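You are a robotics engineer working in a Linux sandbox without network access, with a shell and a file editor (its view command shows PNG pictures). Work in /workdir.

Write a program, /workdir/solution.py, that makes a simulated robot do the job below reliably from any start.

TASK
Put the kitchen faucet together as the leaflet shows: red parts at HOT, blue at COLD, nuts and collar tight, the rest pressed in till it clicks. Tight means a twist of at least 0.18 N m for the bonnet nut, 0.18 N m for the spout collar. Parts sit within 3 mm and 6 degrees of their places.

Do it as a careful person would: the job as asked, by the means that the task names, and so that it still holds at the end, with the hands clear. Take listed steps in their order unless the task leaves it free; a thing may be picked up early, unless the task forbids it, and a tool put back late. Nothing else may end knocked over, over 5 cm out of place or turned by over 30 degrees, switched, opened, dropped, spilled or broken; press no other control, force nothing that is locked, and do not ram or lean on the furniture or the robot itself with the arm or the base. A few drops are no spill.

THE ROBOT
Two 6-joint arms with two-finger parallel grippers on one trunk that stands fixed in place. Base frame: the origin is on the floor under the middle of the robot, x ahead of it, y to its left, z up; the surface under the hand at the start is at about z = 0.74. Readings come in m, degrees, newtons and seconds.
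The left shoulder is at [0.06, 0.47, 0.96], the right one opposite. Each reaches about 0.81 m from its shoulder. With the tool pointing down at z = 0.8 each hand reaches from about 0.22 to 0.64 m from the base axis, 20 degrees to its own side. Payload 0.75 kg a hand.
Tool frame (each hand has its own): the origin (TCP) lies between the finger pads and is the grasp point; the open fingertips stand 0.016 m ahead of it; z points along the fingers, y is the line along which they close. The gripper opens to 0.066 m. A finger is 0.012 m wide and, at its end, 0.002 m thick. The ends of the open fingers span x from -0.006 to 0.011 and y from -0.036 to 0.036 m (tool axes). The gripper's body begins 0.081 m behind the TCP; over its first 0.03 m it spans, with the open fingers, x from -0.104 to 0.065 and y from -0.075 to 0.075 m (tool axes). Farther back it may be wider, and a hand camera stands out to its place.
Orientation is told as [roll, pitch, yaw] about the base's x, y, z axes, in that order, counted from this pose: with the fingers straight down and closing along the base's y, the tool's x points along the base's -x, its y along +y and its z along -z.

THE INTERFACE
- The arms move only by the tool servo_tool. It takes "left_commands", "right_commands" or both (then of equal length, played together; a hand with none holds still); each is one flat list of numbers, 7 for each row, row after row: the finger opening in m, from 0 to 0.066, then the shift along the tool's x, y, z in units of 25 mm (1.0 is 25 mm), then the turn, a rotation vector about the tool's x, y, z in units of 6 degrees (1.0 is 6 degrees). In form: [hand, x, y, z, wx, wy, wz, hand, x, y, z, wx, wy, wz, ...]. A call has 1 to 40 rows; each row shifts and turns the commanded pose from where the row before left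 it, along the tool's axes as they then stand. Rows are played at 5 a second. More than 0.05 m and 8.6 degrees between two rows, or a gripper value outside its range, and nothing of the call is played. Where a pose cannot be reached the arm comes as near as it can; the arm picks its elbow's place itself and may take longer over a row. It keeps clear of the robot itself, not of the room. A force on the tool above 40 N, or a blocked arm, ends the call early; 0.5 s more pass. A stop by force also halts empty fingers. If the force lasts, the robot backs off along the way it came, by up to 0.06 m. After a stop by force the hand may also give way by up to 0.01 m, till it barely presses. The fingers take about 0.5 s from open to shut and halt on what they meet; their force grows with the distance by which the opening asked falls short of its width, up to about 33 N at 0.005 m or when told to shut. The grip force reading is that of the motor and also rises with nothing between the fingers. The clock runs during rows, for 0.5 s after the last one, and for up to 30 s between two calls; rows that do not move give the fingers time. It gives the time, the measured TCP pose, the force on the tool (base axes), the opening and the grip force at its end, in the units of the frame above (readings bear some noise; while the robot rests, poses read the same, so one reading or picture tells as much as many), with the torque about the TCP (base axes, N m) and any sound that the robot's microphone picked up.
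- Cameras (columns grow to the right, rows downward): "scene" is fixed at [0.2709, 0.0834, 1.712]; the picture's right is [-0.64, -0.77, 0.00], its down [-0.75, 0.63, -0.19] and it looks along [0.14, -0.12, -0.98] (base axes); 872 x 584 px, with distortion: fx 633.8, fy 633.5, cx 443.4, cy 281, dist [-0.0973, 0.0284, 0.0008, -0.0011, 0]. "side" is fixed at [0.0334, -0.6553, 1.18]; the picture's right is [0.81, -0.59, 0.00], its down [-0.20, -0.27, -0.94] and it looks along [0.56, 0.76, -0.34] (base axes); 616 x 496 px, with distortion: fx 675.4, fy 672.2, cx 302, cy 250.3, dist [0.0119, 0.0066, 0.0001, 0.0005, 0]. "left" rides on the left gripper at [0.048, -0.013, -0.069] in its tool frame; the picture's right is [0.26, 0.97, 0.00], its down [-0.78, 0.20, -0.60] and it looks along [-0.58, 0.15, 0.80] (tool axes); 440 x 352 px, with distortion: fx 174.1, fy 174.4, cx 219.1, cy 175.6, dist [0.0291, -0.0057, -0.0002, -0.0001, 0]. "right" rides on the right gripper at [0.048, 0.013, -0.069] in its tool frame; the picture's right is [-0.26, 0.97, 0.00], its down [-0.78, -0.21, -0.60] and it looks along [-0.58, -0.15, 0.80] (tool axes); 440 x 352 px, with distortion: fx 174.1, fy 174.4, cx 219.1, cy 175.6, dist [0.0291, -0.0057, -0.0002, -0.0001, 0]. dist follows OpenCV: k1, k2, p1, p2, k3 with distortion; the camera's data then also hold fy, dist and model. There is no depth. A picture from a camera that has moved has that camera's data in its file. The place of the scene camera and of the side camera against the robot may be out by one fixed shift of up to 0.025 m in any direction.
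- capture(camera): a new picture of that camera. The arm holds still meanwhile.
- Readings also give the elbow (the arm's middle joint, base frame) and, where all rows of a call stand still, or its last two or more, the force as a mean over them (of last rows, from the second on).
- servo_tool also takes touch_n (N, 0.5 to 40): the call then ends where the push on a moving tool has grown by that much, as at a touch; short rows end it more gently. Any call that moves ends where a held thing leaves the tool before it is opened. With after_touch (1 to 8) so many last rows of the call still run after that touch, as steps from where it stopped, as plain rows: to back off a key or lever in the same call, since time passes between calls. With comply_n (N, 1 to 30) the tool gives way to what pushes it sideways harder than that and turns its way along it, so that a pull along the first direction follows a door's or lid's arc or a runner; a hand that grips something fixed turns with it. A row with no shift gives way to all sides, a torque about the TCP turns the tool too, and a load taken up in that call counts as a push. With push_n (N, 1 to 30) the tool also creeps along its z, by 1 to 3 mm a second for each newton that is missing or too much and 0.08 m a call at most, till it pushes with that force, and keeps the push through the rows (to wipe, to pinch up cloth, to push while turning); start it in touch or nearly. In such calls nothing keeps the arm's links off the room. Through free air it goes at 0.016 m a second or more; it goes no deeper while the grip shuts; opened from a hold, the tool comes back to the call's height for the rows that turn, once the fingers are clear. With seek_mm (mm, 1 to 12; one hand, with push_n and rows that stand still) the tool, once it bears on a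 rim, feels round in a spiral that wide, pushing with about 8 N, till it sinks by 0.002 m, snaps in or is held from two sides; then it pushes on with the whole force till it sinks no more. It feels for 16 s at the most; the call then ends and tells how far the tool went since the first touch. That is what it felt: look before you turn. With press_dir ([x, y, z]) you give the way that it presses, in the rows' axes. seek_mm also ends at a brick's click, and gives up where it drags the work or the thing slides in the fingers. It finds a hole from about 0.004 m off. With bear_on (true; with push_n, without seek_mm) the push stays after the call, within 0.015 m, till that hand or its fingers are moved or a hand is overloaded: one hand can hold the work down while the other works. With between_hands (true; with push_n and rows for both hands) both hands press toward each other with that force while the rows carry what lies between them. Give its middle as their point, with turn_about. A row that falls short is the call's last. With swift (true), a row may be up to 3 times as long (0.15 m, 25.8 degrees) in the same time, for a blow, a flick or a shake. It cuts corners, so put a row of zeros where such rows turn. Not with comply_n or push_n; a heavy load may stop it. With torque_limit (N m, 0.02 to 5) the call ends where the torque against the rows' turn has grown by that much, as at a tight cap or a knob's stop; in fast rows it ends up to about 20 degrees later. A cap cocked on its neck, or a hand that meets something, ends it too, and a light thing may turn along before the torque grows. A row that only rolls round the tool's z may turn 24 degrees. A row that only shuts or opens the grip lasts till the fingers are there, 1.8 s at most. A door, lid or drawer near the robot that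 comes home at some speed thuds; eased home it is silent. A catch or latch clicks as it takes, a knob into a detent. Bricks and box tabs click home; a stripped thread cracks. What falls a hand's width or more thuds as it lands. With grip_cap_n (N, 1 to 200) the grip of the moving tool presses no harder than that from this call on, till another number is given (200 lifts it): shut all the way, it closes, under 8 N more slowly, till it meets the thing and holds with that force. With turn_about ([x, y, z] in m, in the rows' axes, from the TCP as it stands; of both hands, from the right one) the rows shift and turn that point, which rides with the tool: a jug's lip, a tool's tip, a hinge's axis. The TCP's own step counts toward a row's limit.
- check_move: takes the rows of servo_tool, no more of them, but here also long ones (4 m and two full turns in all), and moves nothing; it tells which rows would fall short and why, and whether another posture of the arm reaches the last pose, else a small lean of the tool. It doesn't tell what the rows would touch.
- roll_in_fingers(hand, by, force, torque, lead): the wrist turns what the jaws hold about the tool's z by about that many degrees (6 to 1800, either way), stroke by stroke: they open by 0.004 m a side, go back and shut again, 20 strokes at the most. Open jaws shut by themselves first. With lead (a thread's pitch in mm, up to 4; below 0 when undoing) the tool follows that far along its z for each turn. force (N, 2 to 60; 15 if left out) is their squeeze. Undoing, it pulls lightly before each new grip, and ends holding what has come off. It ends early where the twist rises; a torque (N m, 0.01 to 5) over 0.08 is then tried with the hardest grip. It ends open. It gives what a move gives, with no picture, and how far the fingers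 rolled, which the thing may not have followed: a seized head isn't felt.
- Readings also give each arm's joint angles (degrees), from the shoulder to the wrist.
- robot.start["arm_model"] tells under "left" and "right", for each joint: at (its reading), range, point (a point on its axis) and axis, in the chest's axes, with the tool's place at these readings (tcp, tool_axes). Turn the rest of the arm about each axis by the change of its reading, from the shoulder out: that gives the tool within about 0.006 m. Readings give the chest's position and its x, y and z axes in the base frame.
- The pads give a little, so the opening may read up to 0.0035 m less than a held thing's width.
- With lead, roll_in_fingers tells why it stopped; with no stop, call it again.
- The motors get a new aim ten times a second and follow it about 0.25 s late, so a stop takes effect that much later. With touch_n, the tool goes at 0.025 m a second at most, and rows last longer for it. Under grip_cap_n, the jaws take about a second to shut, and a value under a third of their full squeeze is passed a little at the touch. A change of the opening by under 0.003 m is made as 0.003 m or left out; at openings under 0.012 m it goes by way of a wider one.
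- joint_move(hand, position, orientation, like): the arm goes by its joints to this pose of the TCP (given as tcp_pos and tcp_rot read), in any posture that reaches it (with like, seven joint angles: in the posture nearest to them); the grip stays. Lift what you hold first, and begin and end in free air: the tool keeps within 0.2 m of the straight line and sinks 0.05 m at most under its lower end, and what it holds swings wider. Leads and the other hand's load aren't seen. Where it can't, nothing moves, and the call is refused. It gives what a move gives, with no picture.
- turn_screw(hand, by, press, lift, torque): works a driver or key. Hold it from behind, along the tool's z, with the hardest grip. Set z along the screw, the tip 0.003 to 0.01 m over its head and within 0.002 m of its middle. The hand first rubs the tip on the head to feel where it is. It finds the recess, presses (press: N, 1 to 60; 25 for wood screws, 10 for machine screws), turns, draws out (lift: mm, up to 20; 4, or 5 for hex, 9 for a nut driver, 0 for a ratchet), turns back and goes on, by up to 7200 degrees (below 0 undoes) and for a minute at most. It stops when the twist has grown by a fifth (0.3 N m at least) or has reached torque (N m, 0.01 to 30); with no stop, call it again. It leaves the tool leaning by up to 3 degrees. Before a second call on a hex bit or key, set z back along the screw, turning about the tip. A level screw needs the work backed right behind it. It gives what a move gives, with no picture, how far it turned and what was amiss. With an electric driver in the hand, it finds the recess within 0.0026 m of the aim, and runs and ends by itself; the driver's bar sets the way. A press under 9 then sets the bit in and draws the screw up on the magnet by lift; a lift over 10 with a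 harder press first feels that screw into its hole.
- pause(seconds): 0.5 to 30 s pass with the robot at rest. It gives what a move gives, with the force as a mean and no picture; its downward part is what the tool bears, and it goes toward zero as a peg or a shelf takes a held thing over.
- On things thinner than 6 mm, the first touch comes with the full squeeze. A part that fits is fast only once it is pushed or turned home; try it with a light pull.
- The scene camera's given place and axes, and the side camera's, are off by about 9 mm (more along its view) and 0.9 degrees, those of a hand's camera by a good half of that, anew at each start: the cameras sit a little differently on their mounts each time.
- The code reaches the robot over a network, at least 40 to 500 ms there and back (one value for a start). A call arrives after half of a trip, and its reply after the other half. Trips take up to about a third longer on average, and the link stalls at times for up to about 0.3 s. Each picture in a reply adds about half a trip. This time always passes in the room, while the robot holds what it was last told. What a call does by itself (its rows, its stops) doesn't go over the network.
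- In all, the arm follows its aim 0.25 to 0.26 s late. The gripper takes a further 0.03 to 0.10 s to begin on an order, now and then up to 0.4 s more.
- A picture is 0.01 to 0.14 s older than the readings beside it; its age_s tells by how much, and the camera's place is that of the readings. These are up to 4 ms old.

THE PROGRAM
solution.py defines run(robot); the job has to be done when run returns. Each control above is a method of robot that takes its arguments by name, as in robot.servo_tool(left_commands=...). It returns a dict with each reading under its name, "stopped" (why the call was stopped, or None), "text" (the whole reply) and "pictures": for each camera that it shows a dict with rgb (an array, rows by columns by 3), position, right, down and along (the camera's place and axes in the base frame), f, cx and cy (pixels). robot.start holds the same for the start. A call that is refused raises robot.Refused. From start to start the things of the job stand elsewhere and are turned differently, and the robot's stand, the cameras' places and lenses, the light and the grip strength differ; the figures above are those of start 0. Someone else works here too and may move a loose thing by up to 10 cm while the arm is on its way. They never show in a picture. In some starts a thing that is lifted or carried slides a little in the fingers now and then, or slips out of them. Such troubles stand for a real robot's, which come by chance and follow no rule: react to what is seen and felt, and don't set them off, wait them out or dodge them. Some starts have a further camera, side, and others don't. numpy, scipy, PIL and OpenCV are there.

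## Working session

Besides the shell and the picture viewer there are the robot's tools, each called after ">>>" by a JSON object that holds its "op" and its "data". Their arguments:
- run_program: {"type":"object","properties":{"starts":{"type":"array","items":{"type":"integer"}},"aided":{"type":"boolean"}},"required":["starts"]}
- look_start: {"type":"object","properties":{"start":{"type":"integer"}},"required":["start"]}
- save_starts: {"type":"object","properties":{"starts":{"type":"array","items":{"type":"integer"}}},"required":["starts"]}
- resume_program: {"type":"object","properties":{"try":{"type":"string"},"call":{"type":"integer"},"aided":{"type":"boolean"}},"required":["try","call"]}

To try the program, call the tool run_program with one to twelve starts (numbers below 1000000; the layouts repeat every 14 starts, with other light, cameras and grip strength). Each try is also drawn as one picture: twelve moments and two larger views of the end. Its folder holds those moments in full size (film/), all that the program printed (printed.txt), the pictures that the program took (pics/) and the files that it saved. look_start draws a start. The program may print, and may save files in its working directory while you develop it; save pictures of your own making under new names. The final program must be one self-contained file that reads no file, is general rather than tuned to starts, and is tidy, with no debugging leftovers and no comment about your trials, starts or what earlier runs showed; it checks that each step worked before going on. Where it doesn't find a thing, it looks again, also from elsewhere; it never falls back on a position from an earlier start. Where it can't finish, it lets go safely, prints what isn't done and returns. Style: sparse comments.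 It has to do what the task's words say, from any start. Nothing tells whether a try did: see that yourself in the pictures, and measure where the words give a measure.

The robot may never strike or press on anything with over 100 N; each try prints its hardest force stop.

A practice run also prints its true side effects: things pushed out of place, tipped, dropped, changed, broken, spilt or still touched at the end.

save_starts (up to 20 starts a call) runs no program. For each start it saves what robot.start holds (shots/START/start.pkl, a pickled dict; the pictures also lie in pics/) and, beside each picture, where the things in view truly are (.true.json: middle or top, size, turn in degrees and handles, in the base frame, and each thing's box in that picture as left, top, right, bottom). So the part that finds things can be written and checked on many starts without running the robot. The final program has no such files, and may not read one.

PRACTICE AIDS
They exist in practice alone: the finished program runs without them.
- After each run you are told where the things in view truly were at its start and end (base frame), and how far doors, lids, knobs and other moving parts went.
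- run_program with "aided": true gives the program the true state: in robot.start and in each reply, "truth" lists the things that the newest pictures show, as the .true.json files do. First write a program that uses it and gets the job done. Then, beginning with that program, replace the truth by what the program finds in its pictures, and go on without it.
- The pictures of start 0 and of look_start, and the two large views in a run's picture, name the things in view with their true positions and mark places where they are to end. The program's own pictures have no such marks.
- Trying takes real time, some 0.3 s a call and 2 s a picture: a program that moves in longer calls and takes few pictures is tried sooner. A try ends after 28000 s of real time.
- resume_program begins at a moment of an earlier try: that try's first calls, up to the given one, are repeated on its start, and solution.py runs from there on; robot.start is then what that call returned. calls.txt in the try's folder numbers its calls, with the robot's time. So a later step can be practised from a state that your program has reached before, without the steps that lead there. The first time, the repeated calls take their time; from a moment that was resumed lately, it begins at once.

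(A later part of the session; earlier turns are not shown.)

View /workdir/v/a.png

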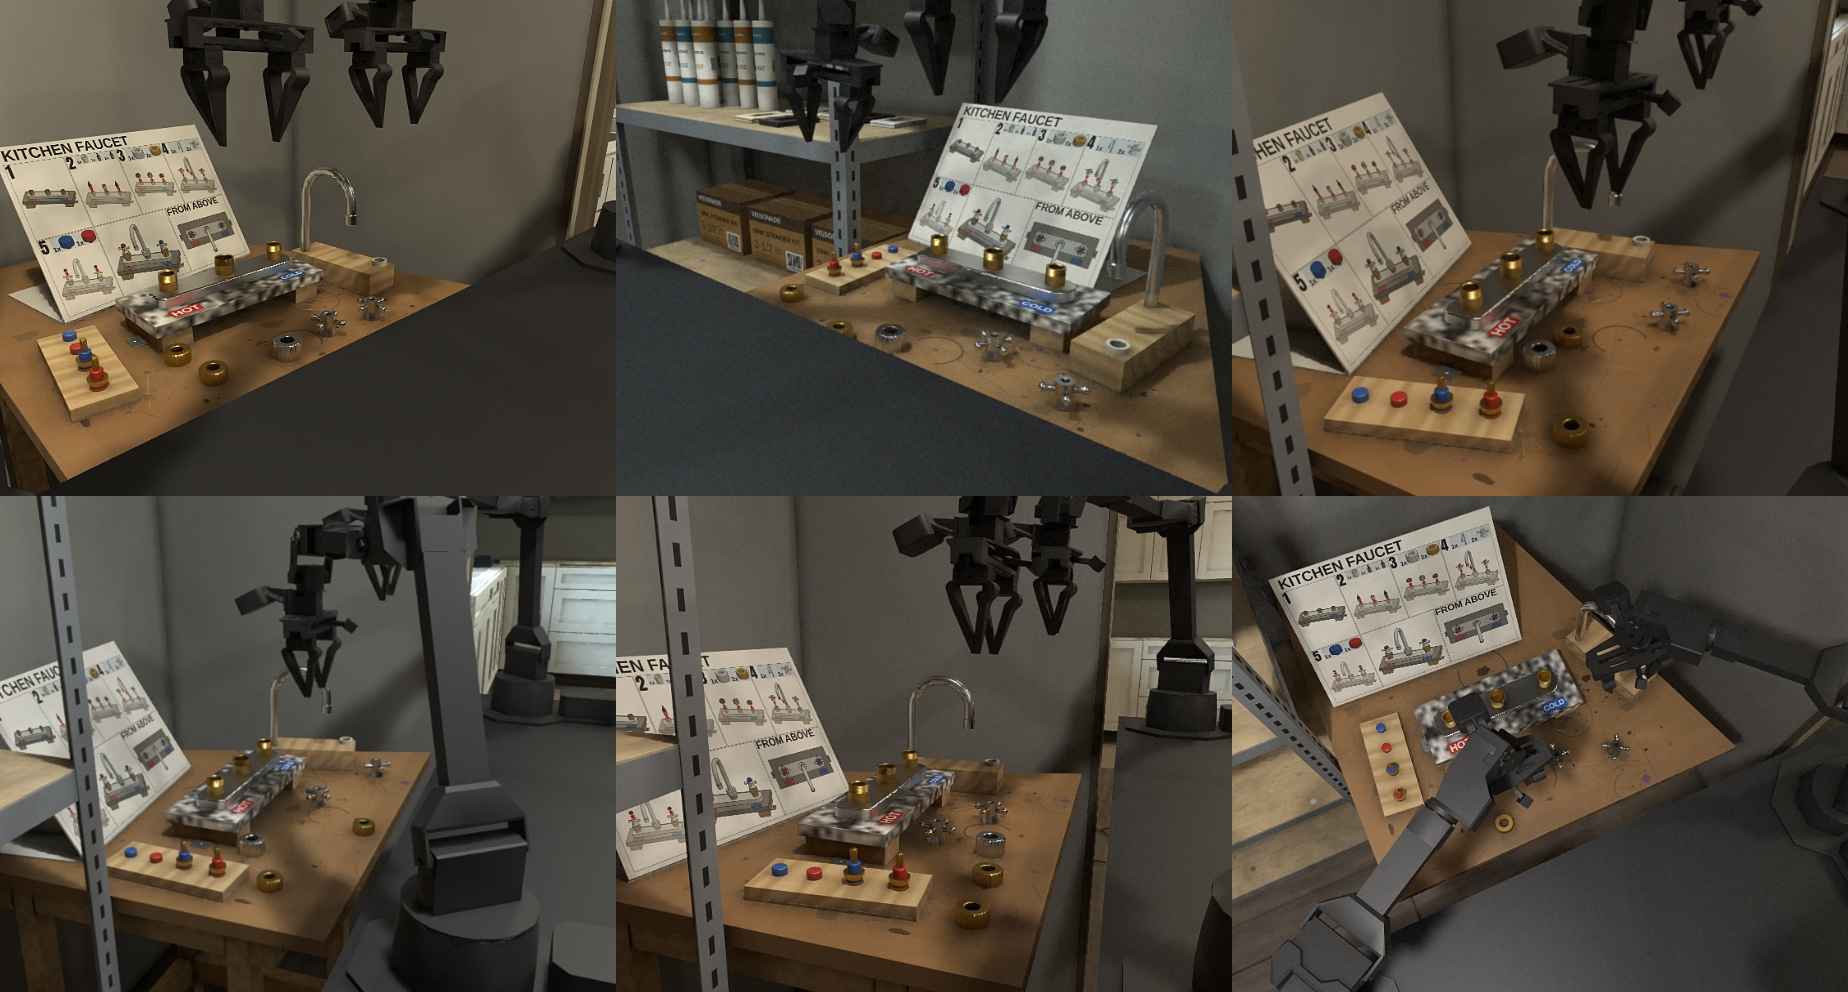

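View /workdir/v/b.png

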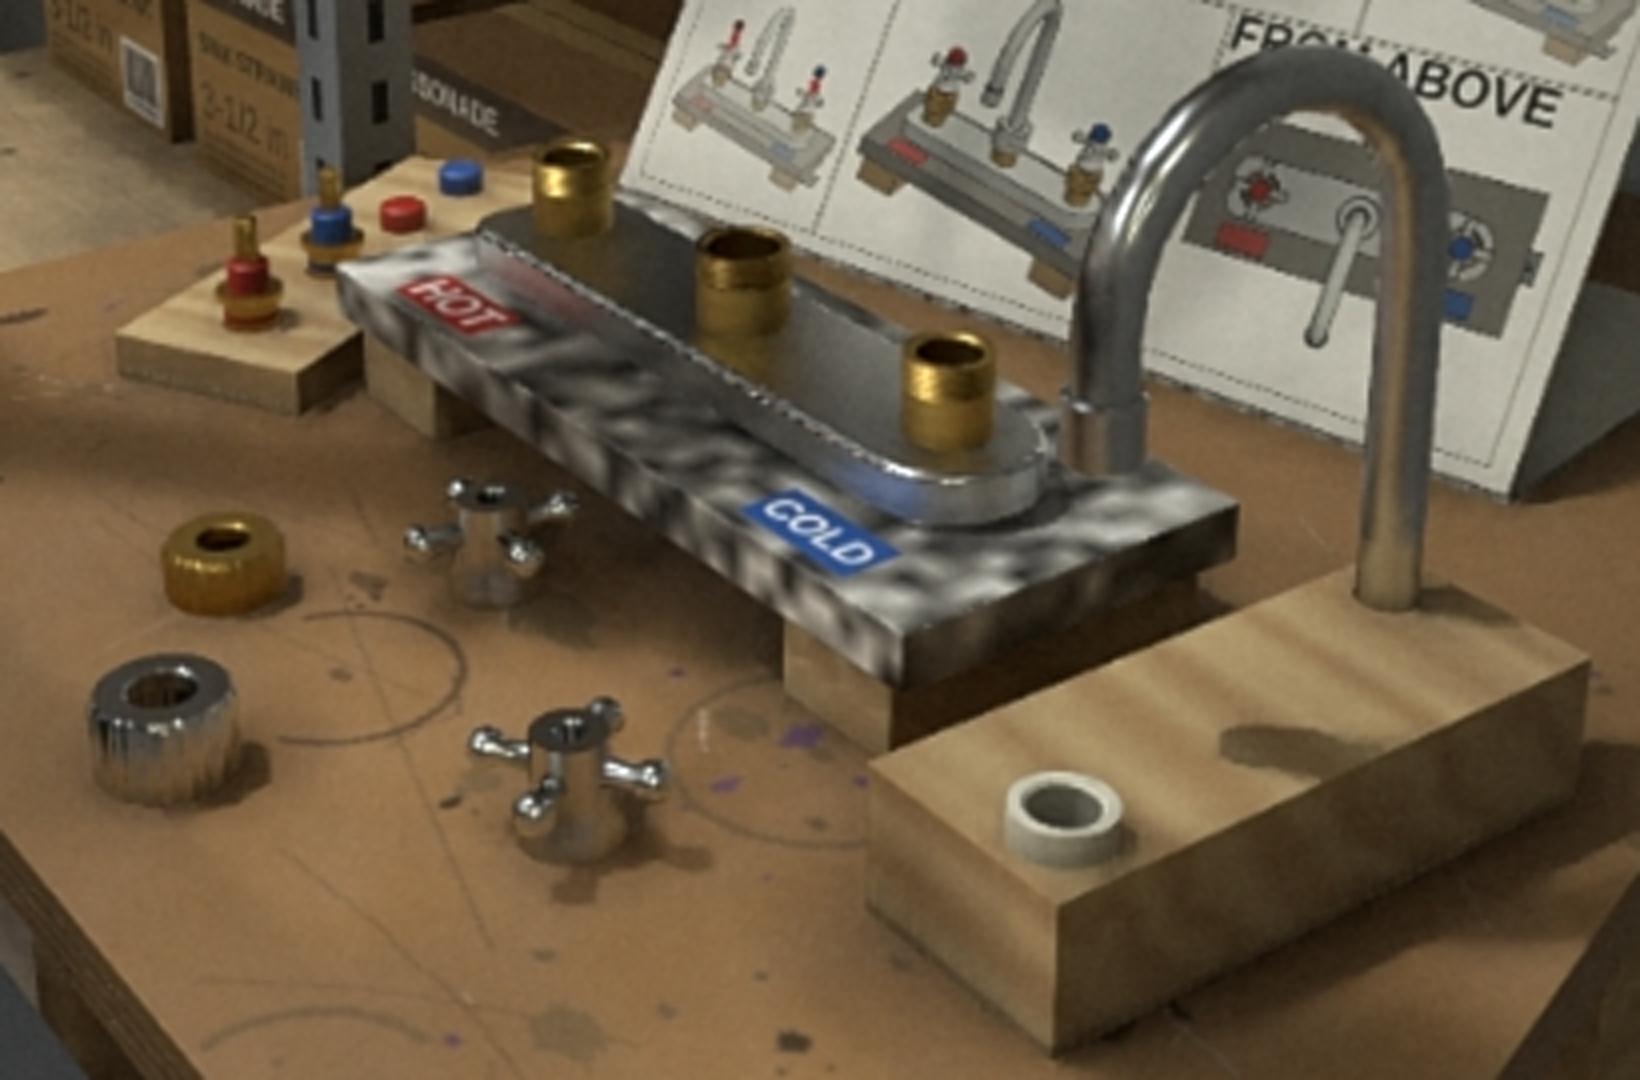

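```bash
cd /workdir; cat > solution.py <<'EOF'
import numpy as np, pickle, time, os
from scipy.spatial.transform import Rotation as Rot
R0=np.diag([-1.,1,-1])
def rot(rpy): return Rot.from_euler('xyz',rpy,degrees=True).as_matrix()@R0
def run(robot):
    log=[]
    st={'r':robot.start}
    print(os.getcwd(), [a for a in dir(robot) if not a.startswith('_')])
    def call(name,**k):
        t=time.time()
        r=getattr(robot,name)(**k)
        log.append((name,k,r))
        print('----',name,{a:(b if not isinstance(b,list) or len(b)<8 else len(b)//7) for a,b in k.items()},round(time.time()-t,2),list(r.get('pictures',{})))
        print(r['text'] if len(log)<4 or name=='check_move' else {a:r[a] for a in r if a in('time','stopped','left_tcp_pos','left_tcp_rot','left_force','left_width')})
        if 'left_tcp_pos' in r: st['r']=r
        return r
    def move(h,p,rpy,w=0.066,n=None,still=2):
        r=st['r']; P=np.array(r[h+'_tcp_pos']); R=rot(r[h+'_tcp_rot']); Rg=rot(rpy)
        rv=Rot.from_matrix(R.T@Rg).as_rotvec(); d=np.array(p)-P
        n=n or int(max(np.linalg.norm(d)/0.025,np.degrees(np.linalg.norm(rv))/6,1)+1)
        rows=[]
        for i in range(n):
            Ri=R@Rot.from_rotvec(rv*i/n).as_matrix()
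            rows+=[w,*(Ri.T@d/n/0.025),*(np.degrees(rv)/n/6)]
        rows+=[w,0,0,0,0,0,0]*still
        print('goal',p,rpy)
        return call('servo_tool',**{h+'_commands':[float(x) for x in rows]})
    z=[0.066,0,0,0,0,0,0]
    call('servo_tool',left_commands=z*2)
    call('capture',camera='left')
    call('check_move',left_commands=[0.066,-20,0,0,0,0,0])
    call('servo_tool',left_commands=z*2)
    call('servo_tool',left_commands=z*2)
    T={t['name']:t for t in robot.start['truth']} if isinstance(robot.start['truth'],list) else None
    c=T['red valve cartridge']['centre']
    for dz in (0.95,0.9,0.86,0.83):
        move('left',[c[0],c[1],dz],[0,0,0])
        call('capture',camera='left')
    move('left',[c[0],c[1],0.83],[0,0,0])
    move('left',[c[0],c[1],0.83],[0,0,0])
    for k in range(5):
        call('servo_tool',left_commands=[0.066,0.04,0,0,0,0,0]+z*2)
    for k in range(8):
        call('servo_tool',left_commands=[0.066,-0.04,0,0,0,0,0]+z*2)
    move('left',[c[0],c[1],0.9],[0,0,0],w=0.03)
    call('capture',camera='left')
    move('left',[0.49,0.06,0.9],[0,0,0],w=0.066)
    call('capture',camera='left')
    move('left',[0.49,0.06,0.86],[0,0,0],w=0.0)
    call('capture',camera='left')
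    call('capture',camera='scene')
    call('capture',camera='side')
    pickle.dump(log,open('log.pkl','wb'))
EOF
```

```text
(no output)
```

>>> {"op": "run_program", "data": {"starts": [0], "aided": true}}

```text
start 0: the program ran to its end; ended at 34 s after 36 calls; force stops 0; side effects: none; picture: runs/002_start0/film.png
truly, at the start (base frame, m): red valve cartridge middle [0.429, 0.197, 0.772], turned -62.0 degrees; blue valve cartridge middle [0.478, 0.223, 0.772], turned -62.0 degrees; spout bushing middle [0.423, -0.247, 0.778], turned -91.0 degrees; bonnet nut middle [0.29, 0.197, 0.749], turned -89.0 degrees; bonnet nut middle [0.347, 0.052, 0.749], turned -88.0 degrees; cross handle middle [0.415, 0.003, 0.756], turned -98.0 degrees; cross handle middle [0.362, -0.123, 0.756], turned -56.0 degrees; red index button middle [0.522, 0.247, 0.76], turned -62.0 degrees; blue index button middle [0.562, 0.268, 0.76], turned -62.0 degrees; spout collar middle [0.289, -0.029, 0.752], turned -75.0 degrees; gooseneck spout middle [0.518, -0.215, 0.852], turned -91.0 degrees; cartridge board middle [0.493, 0.232, 0.749], turned -62.0 degrees; spout board middle [0.499, -0.232, 0.762], turned -91.0 degrees
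truly, at the end (base frame, m): red valve cartridge middle [0.429, 0.197, 0.772], turned -62.0 degrees; blue valve cartridge middle [0.478, 0.223, 0.772], turned -62.0 degrees; spout bushing middle [0.423, -0.247, 0.778], turned -91.0 degrees; bonnet nut middle [0.29, 0.197, 0.749], turned -89.0 degrees; bonnet nut middle [0.347, 0.052, 0.749], turned -88.0 degrees; cross handle middle [0.415, 0.003, 0.756], turned -98.0 degrees; cross handle middle [0.362, -0.123, 0.756], turned -56.0 degrees; red index button middle [0.522, 0.247, 0.76], turned -62.0 degrees; blue index button middle [0.562, 0.268, 0.76], turned -62.0 degrees; spout collar middle [0.289, -0.029, 0.752], turned -75.0 degrees; gooseneck spout middle [0.518, -0.215, 0.852], turned -91.0 degrees; cartridge board middle [0.493, 0.232, 0.749], turned -62.0 degrees; faucet leaflet middle [0.769, 0.073, 0.873], turned -80.0 degrees; spout board middle [0.499, -0.232, 0.762], turned -91.0 degrees
], 'left_width': 0.066}
---- servo_tool {'left_commands': 3} 0.55 []
{'stopped': None, 'time': 21.4, 'left_tcp_pos': [0.4254, 0.2, 0.8254], 'left_tcp_rot': [0.5, 0.5, 0.6], 'left_force': [-1.6, 2.1, -0.5], 'left_width': 0.066}
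---- servo_tool {'left_commands': 3} 0.47 []
{'stopped': None, 'time': 22.6, 'left_tcp_pos': [0.4252, 0.2002, 0.8255], 'left_tcp_rot': [0.6, 0.6, 0.6], 'left_force': [-4.7, 4.2, 0.9], 'left_width': 0.066}
---- servo_tool {'left_commands': 3} 0.54 []
{'stopped': None, 'time': 23.8, 'left_tcp_pos': [0.4252, 0.2002, 0.8257], 'left_tcp_rot': [0.6, 0.6, 0.6], 'left_force': [-7.2, 5.2, 0.4], 'left_width': 0.066}
---- servo_tool {'left_commands': 3} 0.91 []
{'stopped': None, 'time': 25.0, 'left_tcp_pos': [0.4259, 0.1994, 0.8267], 'left_tcp_rot': [0.5, 0.6, 0.6], 'left_force': [-7.9, 4.5, 0.6], 'left_width': 0.066}
---- servo_tool {'left_commands': 3} 0.54 []
{'stopped': None, 'time': 26.2, 'left_tcp_pos': [0.4261, 0.1994, 0.8262], 'left_tcp_rot': [0.5, 0.6, 0.6], 'left_force': [-7.2, 5.6, 1.5], 'left_width': 0.066}
---- servo_tool {'left_commands': 3} 0.56 []
{'stopped': None, 'time': 27.4, 'left_tcp_pos': [0.4274, 0.1989, 0.8266], 'left_tcp_rot': [0.5, 0.6, 0.5], 'left_force': [-7.6, 5.3, 1.0], 'left_width': 0.066}
---- servo_tool {'left_commands': 3} 0.57 []
{'stopped': None, 'time': 28.6, 'left_tcp_pos': [0.4274, 0.199, 0.8259], 'left_tcp_rot': [0.6, 0.6, 0.5], 'left_force': [-8.1, 4.6, 2.2], 'left_width': 0.066}
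goal [0.429, 0.197, 0.9] [0, 0, 0]
---- servo_tool {'left_commands': 5} 0.74 []
{'stopped': None, 'time': 30.2, 'left_tcp_pos': [0.4291, 0.1984, 0.887], 'left_tcp_rot': [0.7, 1.0, -0.3], 'left_force': [-0.7, -0.3, -5.2], 'left_width': 0.0299}
---- capture {'camera': 'left'} 0.59 ['left']
{'stopped': None}
goal [0.49, 0.06, 0.9] [0, 0, 0]
---- servo_tool {'left_commands': 9} 0.97 []
{'stopped': None, 'time': 32.3, 'left_tcp_pos': [0.4932, 0.0714, 0.9149], 'left_tcp_rot': [-0.6, -0.7, 0.3], 'left_force': [-5.3, 6.1, 1.2], 'left_width': 0.066}
---- capture {'camera': 'left'} 0.41 ['left']
{'stopped': None}
goal [0.49, 0.06, 0.86] [0, 0, 0]
---- servo_tool {'left_commands': 5} 0.74 []
{'stopped': None, 'time': 34.1, 'left_tcp_pos': [0.4914, 0.0571, 0.8635], 'left_tcp_rot': [-0.4, -0.6, 0.0], 'left_force': [-0.2, 0.3, 3.1], 'left_width': 0.0}
---- capture {'camera': 'left'} 0.33 ['left']
{'stopped': None}
---- capture {'camera': 'scene'} 0.86 ['scene']
{'stopped': None}
---- capture {'camera': 'side'} 0.52 ['side']
{'stopped': None}
```

```bash
cd /workdir; ls -R runs/002_start0 | head -60; cut -c1-260 runs/002_start0/printed.txt | head -120
```

```text
runs/002_start0:
calls.txt
film
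film.png
log.pkl
pics
printed.txt
solution.py

runs/002_start0/film:
00_0s.png
01_5s.png
02_5s.png
03_12s.png
04_18s.png
05_18s.png
06_24s.png
07_24s.png
08_30s.png
09_34s.png
10_34s.png
11_34s.png

runs/002_start0/pics:
000_left.json
000_left.png
000_right.json
000_right.png
000_scene.json
000_scene.png
000_side.json
000_side.png
002_left.json
002_left.png
008_left.json
008_left.png
010_left.json
010_left.png
012_left.json
012_left.png
014_left.json
014_left.png
035_left.json
035_left.png
037_left.json
037_left.png
039_left.json
039_left.png
040_scene.json
040_scene.png
041_side.json
041_side.png
/workdir/runs/002_start0 ['Refused', 'start']
---- servo_tool {'left_commands': 2} 0.58 []
time: 1.0
left_tcp_pos: [0.3346, 0.113, 1.013]
left_tcp_rot: [0.9, 0.7, -0.2]
left_force: [2.6, -4.0, 1.9]
left_mean force: [2.6, -3.36, 1.07]
left_wrist_torque: [0.11, 0.0, 0.02]
left_width: 0.066
left_gripper_force: 0.0
left_joint angles: [52.4, 19.2, 0.0, 73.0, 0.1, 89.0, 52.1]
left_elbow: [0.1541, 0.347, 1.224]
right_tcp_pos: [0.3115, -0.1675, 1.0843]
right_tcp_rot: [-1.0, 0.9, 0.3]
right_force: [-0.6, -0.3, 0.5]
right_mean force: [-0.81, -1.02, -0.83]
right_wrist_torque: [-0.07, 0.02, 0.0]
right_width: 0.066
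right_gripper_force: 0.0
right_joint angles: [50.3, 7.9, 0.0, 75.4, 0.1, 98.0, 50.0]
right_elbow: [0.1241, -0.3929, 1.249]
left joints allow a turn about the tool's z of: [220.0, -120.0]
chest position: [-0.0001, -0.0, 0.96]
chest axes: [[1.0, 0.0, 0.0], [0.0, 1.0, 0.0], [0.0, 0.0, 1.0]]
---- capture {'camera': 'left'} 0.5 ['left']
taken
---- check_move {'left_commands': [0.066, -20, 0, 0, 0, 0, 0]} 0.14 []
left hand would fall short: row 1 (row 1: the arm is stretched; short by 0.363 m and 0.0 degrees; no clear posture reaches the last pose from here)
---- servo_tool {'left_commands': 2} 0.45 []
{'stopped': None, 'time': 2.2, 'left_tcp_pos': [0.3346, 0.113, 1.013], 'left_tcp_rot': [0.9, 0.7, -0.2], 'left_force': [3.3, -4.1, 2.0], 'left_width': 0.066}
---- servo_tool {'left_commands': 2} 0.53 []
{'stopped': None, 'time': 3.2, 'left_tcp_pos': [0.3345, 0.1131, 1.0129], 'left_tcp_rot': [0.9, 0.8, -0.2], 'left_force': [2.2, -3.2, 1.4], 'left_width': 0.066}
goal [0.429, 0.197, 0.95] [0, 0, 0]
---- servo_tool {'left_commands': 8} 1.03 []
{'stopped': None, 'time': 5.4, 'left_tcp_pos': [0.4291, 0.1956, 0.9553], 'left_tcp_rot': [-0.3, -0.4, 0.2], 'left_force': [-0.3, -0.4, 2.7], 'left_width': 0.066}
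---- capture {'camera': 'left'} 0.62 ['left']
{'stopped': None}
goal [0.429, 0.197, 0.9] [0, 0, 0]
---- servo_tool {'left_commands': 5} 0.62 []
{'stopped': None, 'time': 7.1, 'left_tcp_pos': [0.4281, 0.1951, 0.8999], 'left_tcp_rot': [-0.5, 0.0, -0.4], 'left_force': [1.2, -1.6, 3.7], 'left_width': 0.066}
---- capture {'camera': 'left'} 0.3 ['left']
{'stopped': None}
goal [0.429, 0.197, 0.86] [0, 0, 0]
---- servo_tool {'left_commands': 4} 0.55 []
{'stopped': None, 'time': 8.7, 'left_tcp_pos': [0.4289, 0.1966, 0.86], 'left_tcp_rot': [0.2, 0.1, -0.3], 'left_force': [0.8, -1.3, 3.6], 'left_width': 0.066}
---- capture {'camera': 'left'} 0.29 ['left']
{'stopped': None}
goal [0.429, 0.197, 0.83] [0, 0, 0]
---- servo_tool {'left_commands': 4} 0.56 []
{'stopped': None, 'time': 10.2, 'left_tcp_pos': [0.4293, 0.1973, 0.831], 'left_tcp_rot': [-0.1, -0.2, -0.3], 'left_force': [1.4, -0.5, 2.4], 'left_width': 0.066}
---- capture {'camera': 'left'} 0.35 ['left']
{'stopped': None}
goal [0.429, 0.197, 0.83] [0, 0, 0]
---- servo_tool {'left_commands': 4} 0.53 []
{'stopped': None, 'time': 11.7, 'left_tcp_pos': [0.4287, 0.1976, 0.8293], 'left_tcp_rot': [0.1, 0.0, 0.2], 'left_force': [-0.7, 0.7, 2.6], 'left_width': 0.066}
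goal [0.429, 0.197, 0.83] [0, 0, 0]
---- servo_tool {'left_commands': 4} 0.76 []
{'stopped': None, 'time': 13.1, 'left_tcp_pos': [0.4282, 0.1981, 0.8288], 'left_tcp_rot': [0.2, 0.1, 0.3], 'left_force': [-3.2, 2.2, 1.5], 'left_width': 0.066}
---- servo_tool {'left_commands': 3} 0.44 []
{'stopped': None, 'time': 14.3, 'left_tcp_pos': [0.4283, 0.1983, 0.8284], 'left_tcp_rot': [0.2, 0.2, 0.4], 'left_force': [-2.9, 2.3, 1.3], 'left_width': 0.066}
---- servo_tool {'left_commands': 3} 0.44 []
{'stopped': None, 'time': 15.5, 'left_tcp_pos': [0.4282, 0.1983, 0.8283], 'left_tcp_rot': [0.2, 0.2, 0.5], 'left_force': [-0.5, 0.0, 1.2], 'left_width': 0.066}
---- servo_tool {'left_commands': 3} 0.48 []
{'stopped': None, 'time': 16.7, 'left_tcp_pos': [0.4279, 0.1983, 0.8276], 'left_tcp_rot': [0.2, 0.2, 0.5], 'left_force': [2.5, -0.9, 2.2], 'left_width': 0.066}
---- servo_tool {'left_commands': 3} 0.48 []
{'stopped': None, 'time': 17.9, 'left_tcp_pos': [0.4269, 0.1993, 0.8263], 'left_tcp_rot': [0.4, 0.3, 0.6], 'left_force': [3.3, -1.0, 1.1], 'left_width': 0.066}
---- servo_tool {'left_commands': 3} 0.76 []
{'stopped': None, 'time': 19.1, 'left_tcp_pos': [0.4256, 0.1999, 0.8255], 'left_tcp_rot': [0.5, 0.5, 0.6], 'left_force': [5.1, -3.1, 0.9], 'left_width': 0.066}
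---- servo_tool {'left_commands': 3} 0.53 []
{'stopped': None, 'time': 20.2, 'left_tcp_pos': [0.4255, 0.1999, 0.8254], 'left_tcp_rot': [0.5, 0.5, 0.6], 'left_force': [2.0, -1.9, -1.2], 'left_width': 0.066}
---- servo_tool {'left_commands': 3} 0.55 []
{'stopped': None, 'time': 21.4, 'left_tcp_pos': [0.4254, 0.2, 0.8254], 'left_tcp_rot': [0.5, 0.5, 0.6], 'left_force': [-1.6, 2.1, -0.5], 'left_width': 0.066}
---- servo_tool {'left_commands': 3} 0.47 []
{'stopped': None, 'time': 22.6, 'left_tcp_pos': [0.4252, 0.2002, 0.8255], 'left_tcp_rot': [0.6, 0.6, 0.6], 'left_force': [-4.7, 4.2, 0.9], 'left_width': 0.066}
---- servo_tool {'left_commands': 3} 0.54 []
{'stopped': None, 'time': 23.8, 'left_tcp_pos': [0.4252, 0.2002, 0.8257], 'left_tcp_rot': [0.6, 0.6, 0.6], 'left_force': [-7.2, 5.2, 0.4], 'left_width': 0.066}
---- servo_tool {'left_commands': 3} 0.91 []
{'stopped': None, 'time': 25.0, 'left_tcp_pos': [0.4259, 0.1994, 0.8267], 'left_tcp_rot': [0.5, 0.6, 0.6], 'left_force': [-7.9, 4.5, 0.6], 'left_width': 0.066}
---- servo_tool {'left_commands': 3} 0.54 []
{'stopped': None, 'time': 26.2, 'left_tcp_pos': [0.4261, 0.1994, 0.8262], 'left_tcp_rot': [0.5, 0.6, 0.6], 'left_force': [-7.2, 5.6, 1.5], 'left_width': 0.066}
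---- servo_tool {'left_commands': 3} 0.56 []
{'stopped': None, 'time': 27.4, 'left_tcp_pos': [0.4274, 0.1989, 0.8266], 'left_tcp_rot': [0.5, 0.6, 0.5], 'left_force': [-7.6, 5.3, 1.0], 'left_width': 0.066}
---- servo_tool {'left_commands': 3} 0.57 []
{'stopped': None, 'time': 28.6, 'left_tcp_pos': [0.4274, 0.199, 0.8259], 'left_tcp_rot': [0.6, 0.6, 0.5], 'left_force': [-8.1, 4.6, 2.2], 'left_width': 0.066}
goal [0.429, 0.197, 0.9] [0, 0, 0]
---- servo_tool {'left_commands': 5} 0.74 []
{'stopped': None, 'time': 30.2, 'left_tcp_pos': [0.4291, 0.1984, 0.887], 'left_tcp_rot': [0.7, 1.0, -0.3], 'left_force': [-0.7, -0.3, -5.2], 'left_width': 0.0299}
---- capture {'camera': 'left'} 0.59 ['left']
{'stopped': None}
goal [0.49, 0.06, 0.9] [0, 0, 0]
---- servo_tool {'left_commands': 9} 0.97 []
{'stopped': None, 'time': 32.3, 'left_tcp_pos': [0.4932, 0.0714, 0.9149], 'left_tcp_rot': [-0.6, -0.7, 0.3], 'left_force': [-5.3, 6.1, 1.2], 'left_width': 0.066}
---- capture {'camera': 'left'} 0.41 ['left']
{'stopped': None}
goal [0.49, 0.06, 0.86] [0, 0, 0]
---- servo_tool {'left_commands': 5} 0.74 []
{'stopped': None, 'time': 34.1, 'left_tcp_pos': [0.4914, 0.0571, 0.8635], 'left_tcp_rot': [-0.4, -0.6, 0.0], 'left_force': [-0.2, 0.3, 3.1], 'left_width': 0.0}
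---- capture {'camera': 'left'} 0.33 ['left']
{'stopped': None}
---- capture {'camera': 'scene'} 0.86 ['scene']
{'stopped': None}
---- capture {'camera': 'side'} 0.52 ['side']
{'stopped': None}
```

```bash
cd /workdir; cat > mont.py <<'EOF'
import cv2, numpy as np, sys
def mont(files,out='v/a.png',cols=3,s=1.0,crop=None,label=True):
    ims=[]
    for f in files:
        im=cv2.imread(f) if isinstance(f,str) else f
        if crop: im=im[crop[1]:crop[3],crop[0]:crop[2]]
        im=cv2.resize(im,None,fx=s,fy=s,interpolation=cv2.INTER_CUBIC if s>1 else cv2.INTER_AREA)
        if label and isinstance(f,str): cv2.putText(im,f.split('/')[-1][:-4],(3,14),0,0.5,(0,255,0),1)
        ims.append(im)
    H=max(i.shape[0] for i in ims); W=max(i.shape[1] for i in ims)
    cols=min(cols,len(ims)); rows=(len(ims)+cols-1)//cols
    c=np.zeros((rows*H,cols*W,3),np.uint8)
    for j,im in enumerate(ims): c[(j//cols)*H:(j//cols)*H+im.shape[0],(j%cols)*W:(j%cols)*W+im.shape[1]]=im
    cv2.imwrite(out,c)
if __name__=='__main__':
    mont(sys.argv[3:],cols=int(sys.argv[1]),s=float(sys.argv[2]))
EOF
python3 mont.py 2 2 runs/002_start0/pics/0{10,14,37,39}_left.png; cat runs/002_start0/calls.txt | head -20
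```

```text
1 1.0 s servo_tool
2 1.1 s capture
3 1.2 s check_move
4 2.2 s servo_tool
5 3.2 s servo_tool
6 5.4 s servo_tool
7 5.5 s capture
8 7.1 s servo_tool
9 7.2 s capture
10 8.7 s servo_tool
11 8.7 s capture
12 10.2 s servo_tool
13 10.2 s capture
14 11.7 s servo_tool
15 13.1 s servo_tool
16 14.3 s servo_tool
17 15.5 s servo_tool
18 16.7 s servo_tool
19 17.9 s servo_tool
20 19.1 s servo_tool
```

View /workdir/v/a.png

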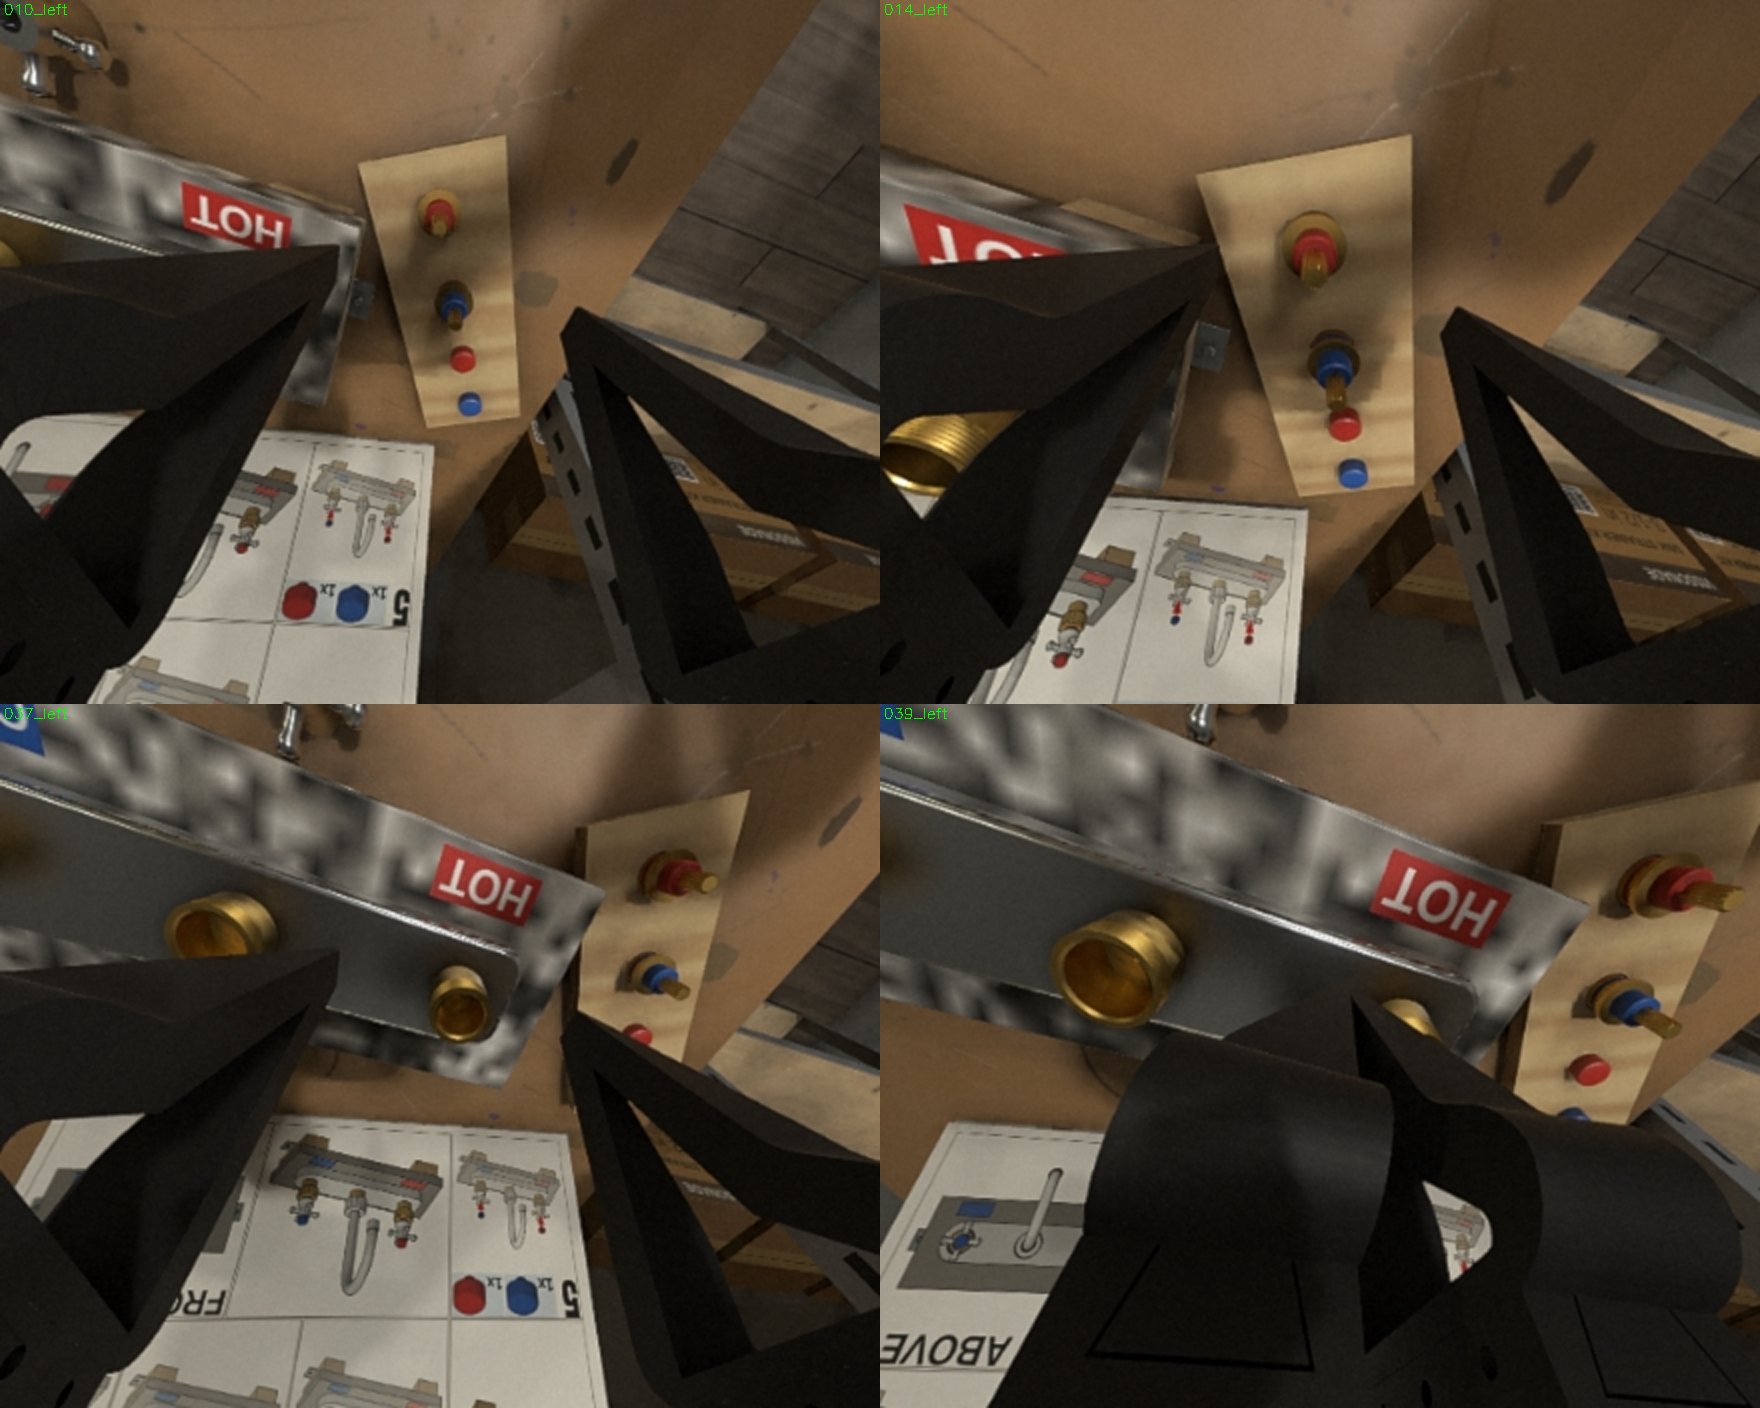

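```bash
cd /workdir; cat > util.py <<'EOF'
import numpy as np, cv2, json, pickle, glob
from scipy.spatial.transform import Rotation as Rot
def camR(p): 
    R=np.array([p['right'],p['down'],p['along']],float).T
    u,s,v=np.linalg.svd(R); return u@v
def Kof(p): return np.array([[p['f'],0,p['cx']],[0,p['fy'],p['cy']],[0,0,1.]])
def back(p,uv,z):
    n=cv2.undistortPoints(np.array(uv,float).reshape(-1,1,2),Kof(p),np.array(p['dist'],float)).reshape(-1,2)
    d=np.c_[n,np.ones(len(n))]@camR(p).T; o=np.array(p['position'])
    return o+d*((z-o[2])/d[:,2])[:,None]
def proj(p,X):
    Y=(np.array(X,float).reshape(-1,3)-p['position'])@camR(p)
    return cv2.projectPoints(Y,np.zeros(3),np.zeros(3),Kof(p),np.array(p['dist'],float))[0].reshape(-1,2)
def start(i): return pickle.load(open(f'/workdir/shots/{i}/start.pkl','rb'))
def truth(i):
    T={}
    for f in glob.glob(f'/workdir/shots/{i}/pics/*.true.json'):
        for t in json.load(open(f))['things']: T[(t['name'],tuple(t['centre']))]=t
    return [T[k] for k in sorted(T)]
EOF
python3 -c "
from util import *
P={0:[(337,269),(391,224),(445,180)],1:[(496,404),(433,383),(371,363)],2:[(359,301),(395,260),(431,219)],3:[(541,320),(475,343),(407,366)],4:[(310,283),(352,233),(394,186)],5:[(529,330),(455,366),(378,405)],6:[(492,368),(431,349),(370,331)],7:[(479,375),(417,364),(356,354)],9:[(546,327),(490,366),(432,405)],10:[(526,317),(454,349),(380,382)]}
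for i,uv in P.items():
    X=back(start(i)['pictures']['scene'],uv,0.82)
    print(i,X[:,:2].round(3).tolist(),'L',np.hypot(X[:,0]-.06,X[:,1]-.47).round(3),'R',np.hypot(X[:,0]-.06,X[:,1]+.47).round(3))
log=pickle.load(open('runs/002_start0/log.pkl','rb'))
for n,k,r in log[-8:]:
    if 'left_tcp_pos' in r: print(r['left_tcp_pos'],r['left_tcp_rot'],r['left_joint angles'],r['left_elbow'],[a for a in r])
"

```

```text
0 [[0.515, 0.079], [0.517, -0.023], [0.518, -0.127]] L [0.6   0.672 0.752] R [0.713 0.639 0.572]
1 [[0.516, 0.128], [0.515, 0.021], [0.515, -0.085]] L [0.57  0.639 0.718] R [0.752 0.669 0.596]
2 [[0.51, 0.105], [0.511, 0.005], [0.513, -0.1]] L [0.58  0.648 0.728] R [0.73  0.655 0.585]
3 [[0.498, 0.111], [0.498, 0.006], [0.497, -0.099]] L [0.567 0.638 0.718] R [0.727 0.647 0.573]
4 [[0.531, 0.097], [0.531, -0.007], [0.528, -0.111]] L [0.601 0.67  0.747] R [0.737 0.661 0.59 ]
5 [[0.499, 0.124], [0.497, 0.019], [0.497, -0.088]] L [0.559 0.628 0.709] R [0.739 0.656 0.581]
6 [[0.495, 0.101], [0.494, -0.003], [0.495, -0.108]] L [0.571 0.642 0.723] R [0.718 0.638 0.566]
7 [[0.494, 0.092], [0.495, -0.014], [0.498, -0.12]] L [0.575 0.651 0.735] R [0.71  0.63  0.561]
9 [[0.494, 0.109], [0.496, 0.003], [0.497, -0.102]] L [0.565 0.639 0.72 ] R [0.723 0.643 0.571]
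10 [[0.511, 0.088], [0.51, -0.015], [0.51, -0.119]] L [0.591 0.662 0.741] R [0.718 0.64  0.571]
[0.4291, 0.1984, 0.887] [0.7, 1.0, -0.3] [36.3, 26.2, 0.0, 86.5, 0.0, 68.6, 36.0] [0.2099, 0.3599, 1.2029] ['stopped', 'text', 'time', 'left_tcp_pos', 'left_tcp_rot', 'left_force', 'left_mean force', 'left_wrist_torque', 'left_width', 'left_gripper_force', 'left_joint angles', 'left_elbow', 'right_tcp_pos', 'right_tcp_rot', 'right_force', 'right_mean force', 'right_wrist_torque', 'right_width', 'right_gripper_force', 'right_joint angles', 'right_elbow', "left joints allow a turn about the tool's z of", 'chest position', 'chest axes', 'truth', 'pictures']
[0.4932, 0.0714, 0.9149] [-0.6, -0.7, 0.3] [42.6, 62.0, 0.0, 15.2, 0.0, 101.9, 42.9] [0.275, 0.2721, 1.048] ['stopped', 'text', 'time', 'left_tcp_pos', 'left_tcp_rot', 'left_force', 'left_wrist_torque', 'left_width', 'left_gripper_force', 'left_joint angles', 'left_elbow', 'left hand out of reach, approached as far as the arm can', 'right_tcp_pos', 'right_tcp_rot', 'right_force', 'right_wrist_torque', 'right_width', 'right_gripper_force', 'right_joint angles', 'right_elbow', "left joints allow a turn about the tool's z of", 'chest position', 'chest axes', 'truth', 'pictures']
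[0.4914, 0.0571, 0.8635] [-0.4, -0.6, 0.0] [43.8, 63.8, 0.0, 21.6, -0.1, 93.9, 43.7] [0.2729, 0.2661, 1.039] ['stopped', 'text', 'time', 'left_tcp_pos', 'left_tcp_rot', 'left_force', 'left_mean force', 'left_wrist_torque', 'left_width', 'left_gripper_force', 'left_joint angles', 'left_elbow', 'right_tcp_pos', 'right_tcp_rot', 'right_force', 'right_mean force', 'right_wrist_torque', 'right_width', 'right_gripper_force', 'right_joint angles', 'right_elbow', "left joints allow a turn about the tool's z of", 'chest position', 'chest axes', 'truth', 'pictures']
```

```bash
cd /workdir; cat > devlib.py <<'EOF'
import numpy as np, pickle, time, os
from scipy.spatial.transform import Rotation as Rot
R0=np.diag([-1.,1,-1])
def rot(rpy): return Rot.from_euler('xyz',rpy,degrees=True).as_matrix()@R0
def rpy(R): return Rot.from_matrix(R@R0).as_euler('xyz',degrees=True)
def lean(az,th,flip=False):
    R=rot([0,-th,az])
    return R@np.diag([-1.,-1,1]) if flip else R
SH={'left':np.array([.06,.47]),'right':np.array([.06,-.47])}
def radial(h,p): 
    d=np.array(p[:2])-SH[h]; return np.degrees(np.arctan2(d[1],d[0]))
class Dev:
    def __init__(s,robot):
        s.robot=robot; s.log=[('start',{},robot.start)]; s.r=robot.start
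        s.cmd={h:(np.array(s.r[h+'_tcp_pos']),rot(s.r[h+'_tcp_rot'])) for h in SH}
        s.w={h:s.r[h+'_width'] for h in SH}
    def call(s,name,**k):
        r=getattr(s.robot,name)(**k)
        s.log.append((name,k,r))
        if 'left_tcp_pos' in r: s.r=r
        return r
    def show(s,h,tag=''):
        r=s.r; p=np.array(r[h+'_tcp_pos'])
        ex={k:v for k,v in r.items() if not k.startswith(('left_','right_','chest','text','truth','pictures','time')) and 'joints allow' not in k and v is not None}
        print(tag,h[0],'t',r['time'],p.tolist(),r[h+'_tcp_rot'],'err',((p-s.cmd[h][0])*1000).round(1).tolist(),'F',r.get(h+'_mean force',r[h+'_force']),'T',r[h+'_wrist_torque'],'w',r[h+'_width'],r[h+'_gripper_force'],'q',r[h+'_joint angles'],ex or '')
    def jm(s,h,p,R):
        try: s.call('joint_move',hand=h,position=[float(x) for x in p],orientation=[float(x) for x in rpy(R)])
        except s.robot.Refused as e:
            print('refused',h,p,e); return False
        s.cmd[h]=(np.array(p,float),R); return True
    def path(s,h,poses,w=None,still=1,**k):
        P,R=s.cmd[h]; rows=[]
        if w is not None: s.w[h]=w
        for p,Q in poses:
            rows+=[s.w[h],*(R.T@(p-P)/0.025),*(np.degrees(Rot.from_matrix(R.T@Q).as_rotvec())/6)]
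            P,R=p,Q
        rows+=[s.w[h],0,0,0,0,0,0]*still
        r=s.call('servo_tool',**{h+'_commands':[float(x) for x in rows]},**k)
        s.cmd[h]=(P,R); return r
    def move(s,h,p,Rg=None,w=None,step=0.025,still=1,**k):
        P,R=s.cmd[h]; Rg=R if Rg is None else Rg
        rv=Rot.from_matrix(R.T@Rg).as_rotvec(); d=np.array(p)-P
        n=int(max(np.linalg.norm(d)/step,np.degrees(np.linalg.norm(rv))/7)+1)
        return s.path(h,[(P+d*i/n,R@Rot.from_rotvec(rv*i/n).as_matrix()) for i in range(1,n+1)],w,still,**k)
    def cap(s,c):
        r=s.call('capture',camera=c); s.log[-1][2]['cmd']=dict(s.cmd); return r['pictures'][c]
    def save(s): pickle.dump(s.log,open('log.pkl','wb'))
EOF
cat > solution.py <<'EOF'
import sys; sys.path.insert(0,'/workdir')
from devlib import *
def run(robot):
    d=Dev(robot)
    try:
        for h,sg in(('right',-1),('left',1)):
            d.jm(h,[0.25,sg*0.3,1.0],lean(0,0)); d.show(h,'park')
        d.cap('scene'); d.cap('side')
        for h,sg in(('left',1),('right',-1)):
            views=[((0.40,0.10,0.98),0,0),((0.45,0.10,0.93),0,0),((0.45,0.10,0.93),-40,0),((0.45,0.10,0.93),-80,0),((0.45,0.10,0.93),-130,0),((0.45,0.10,0.93),40,0),((0.45,0.10,0.93),90,0),
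              ((0.51,0.10,0.92),-40,10),((0.51,0.10,0.87),-40,10),((0.51,0.10,0.87),-10,20),((0.51,0.10,0.87),-70,20),((0.51,0.0,0.92),-45,28),((0.51,0.0,0.87),-45,28),((0.51,0.0,0.87),-10,32),((0.51,0.0,0.87),-80,32),
              ((0.42,0.0,0.9),-50,10),((0.36,0.0,0.85),-50,10),((0.33,0.05,0.83),0,10),((0.36,-0.07,0.83),-55,25),((0.33,0.15,0.84),-30,10)]
            for p,az,th in views:
                p=np.array(p)*[1,sg,1]
                d.move(h,p,lean(az*sg,th),still=2); d.show(h); d.cap(h)
            d.move(h,[0.4,sg*0.1,0.97],lean(-45*sg,0))
            for p,az,th in [((0.51,0.10,0.92),-20,15),((0.51,0.0,0.90),-25,28)]:
                p=np.array(p)*[1,sg,1]
                if d.jm(h,p,lean(az*sg,th,True)): d.show(h,'flip'); d.cap(h); d.cap('side')
            d.move(h,[0.4,sg*0.1,0.97])
            d.jm(h,[0.25,sg*0.3,1.0],lean(0,0)); d.show(h,'park')
    finally: d.save()
EOF
```

```text
(no output)
```

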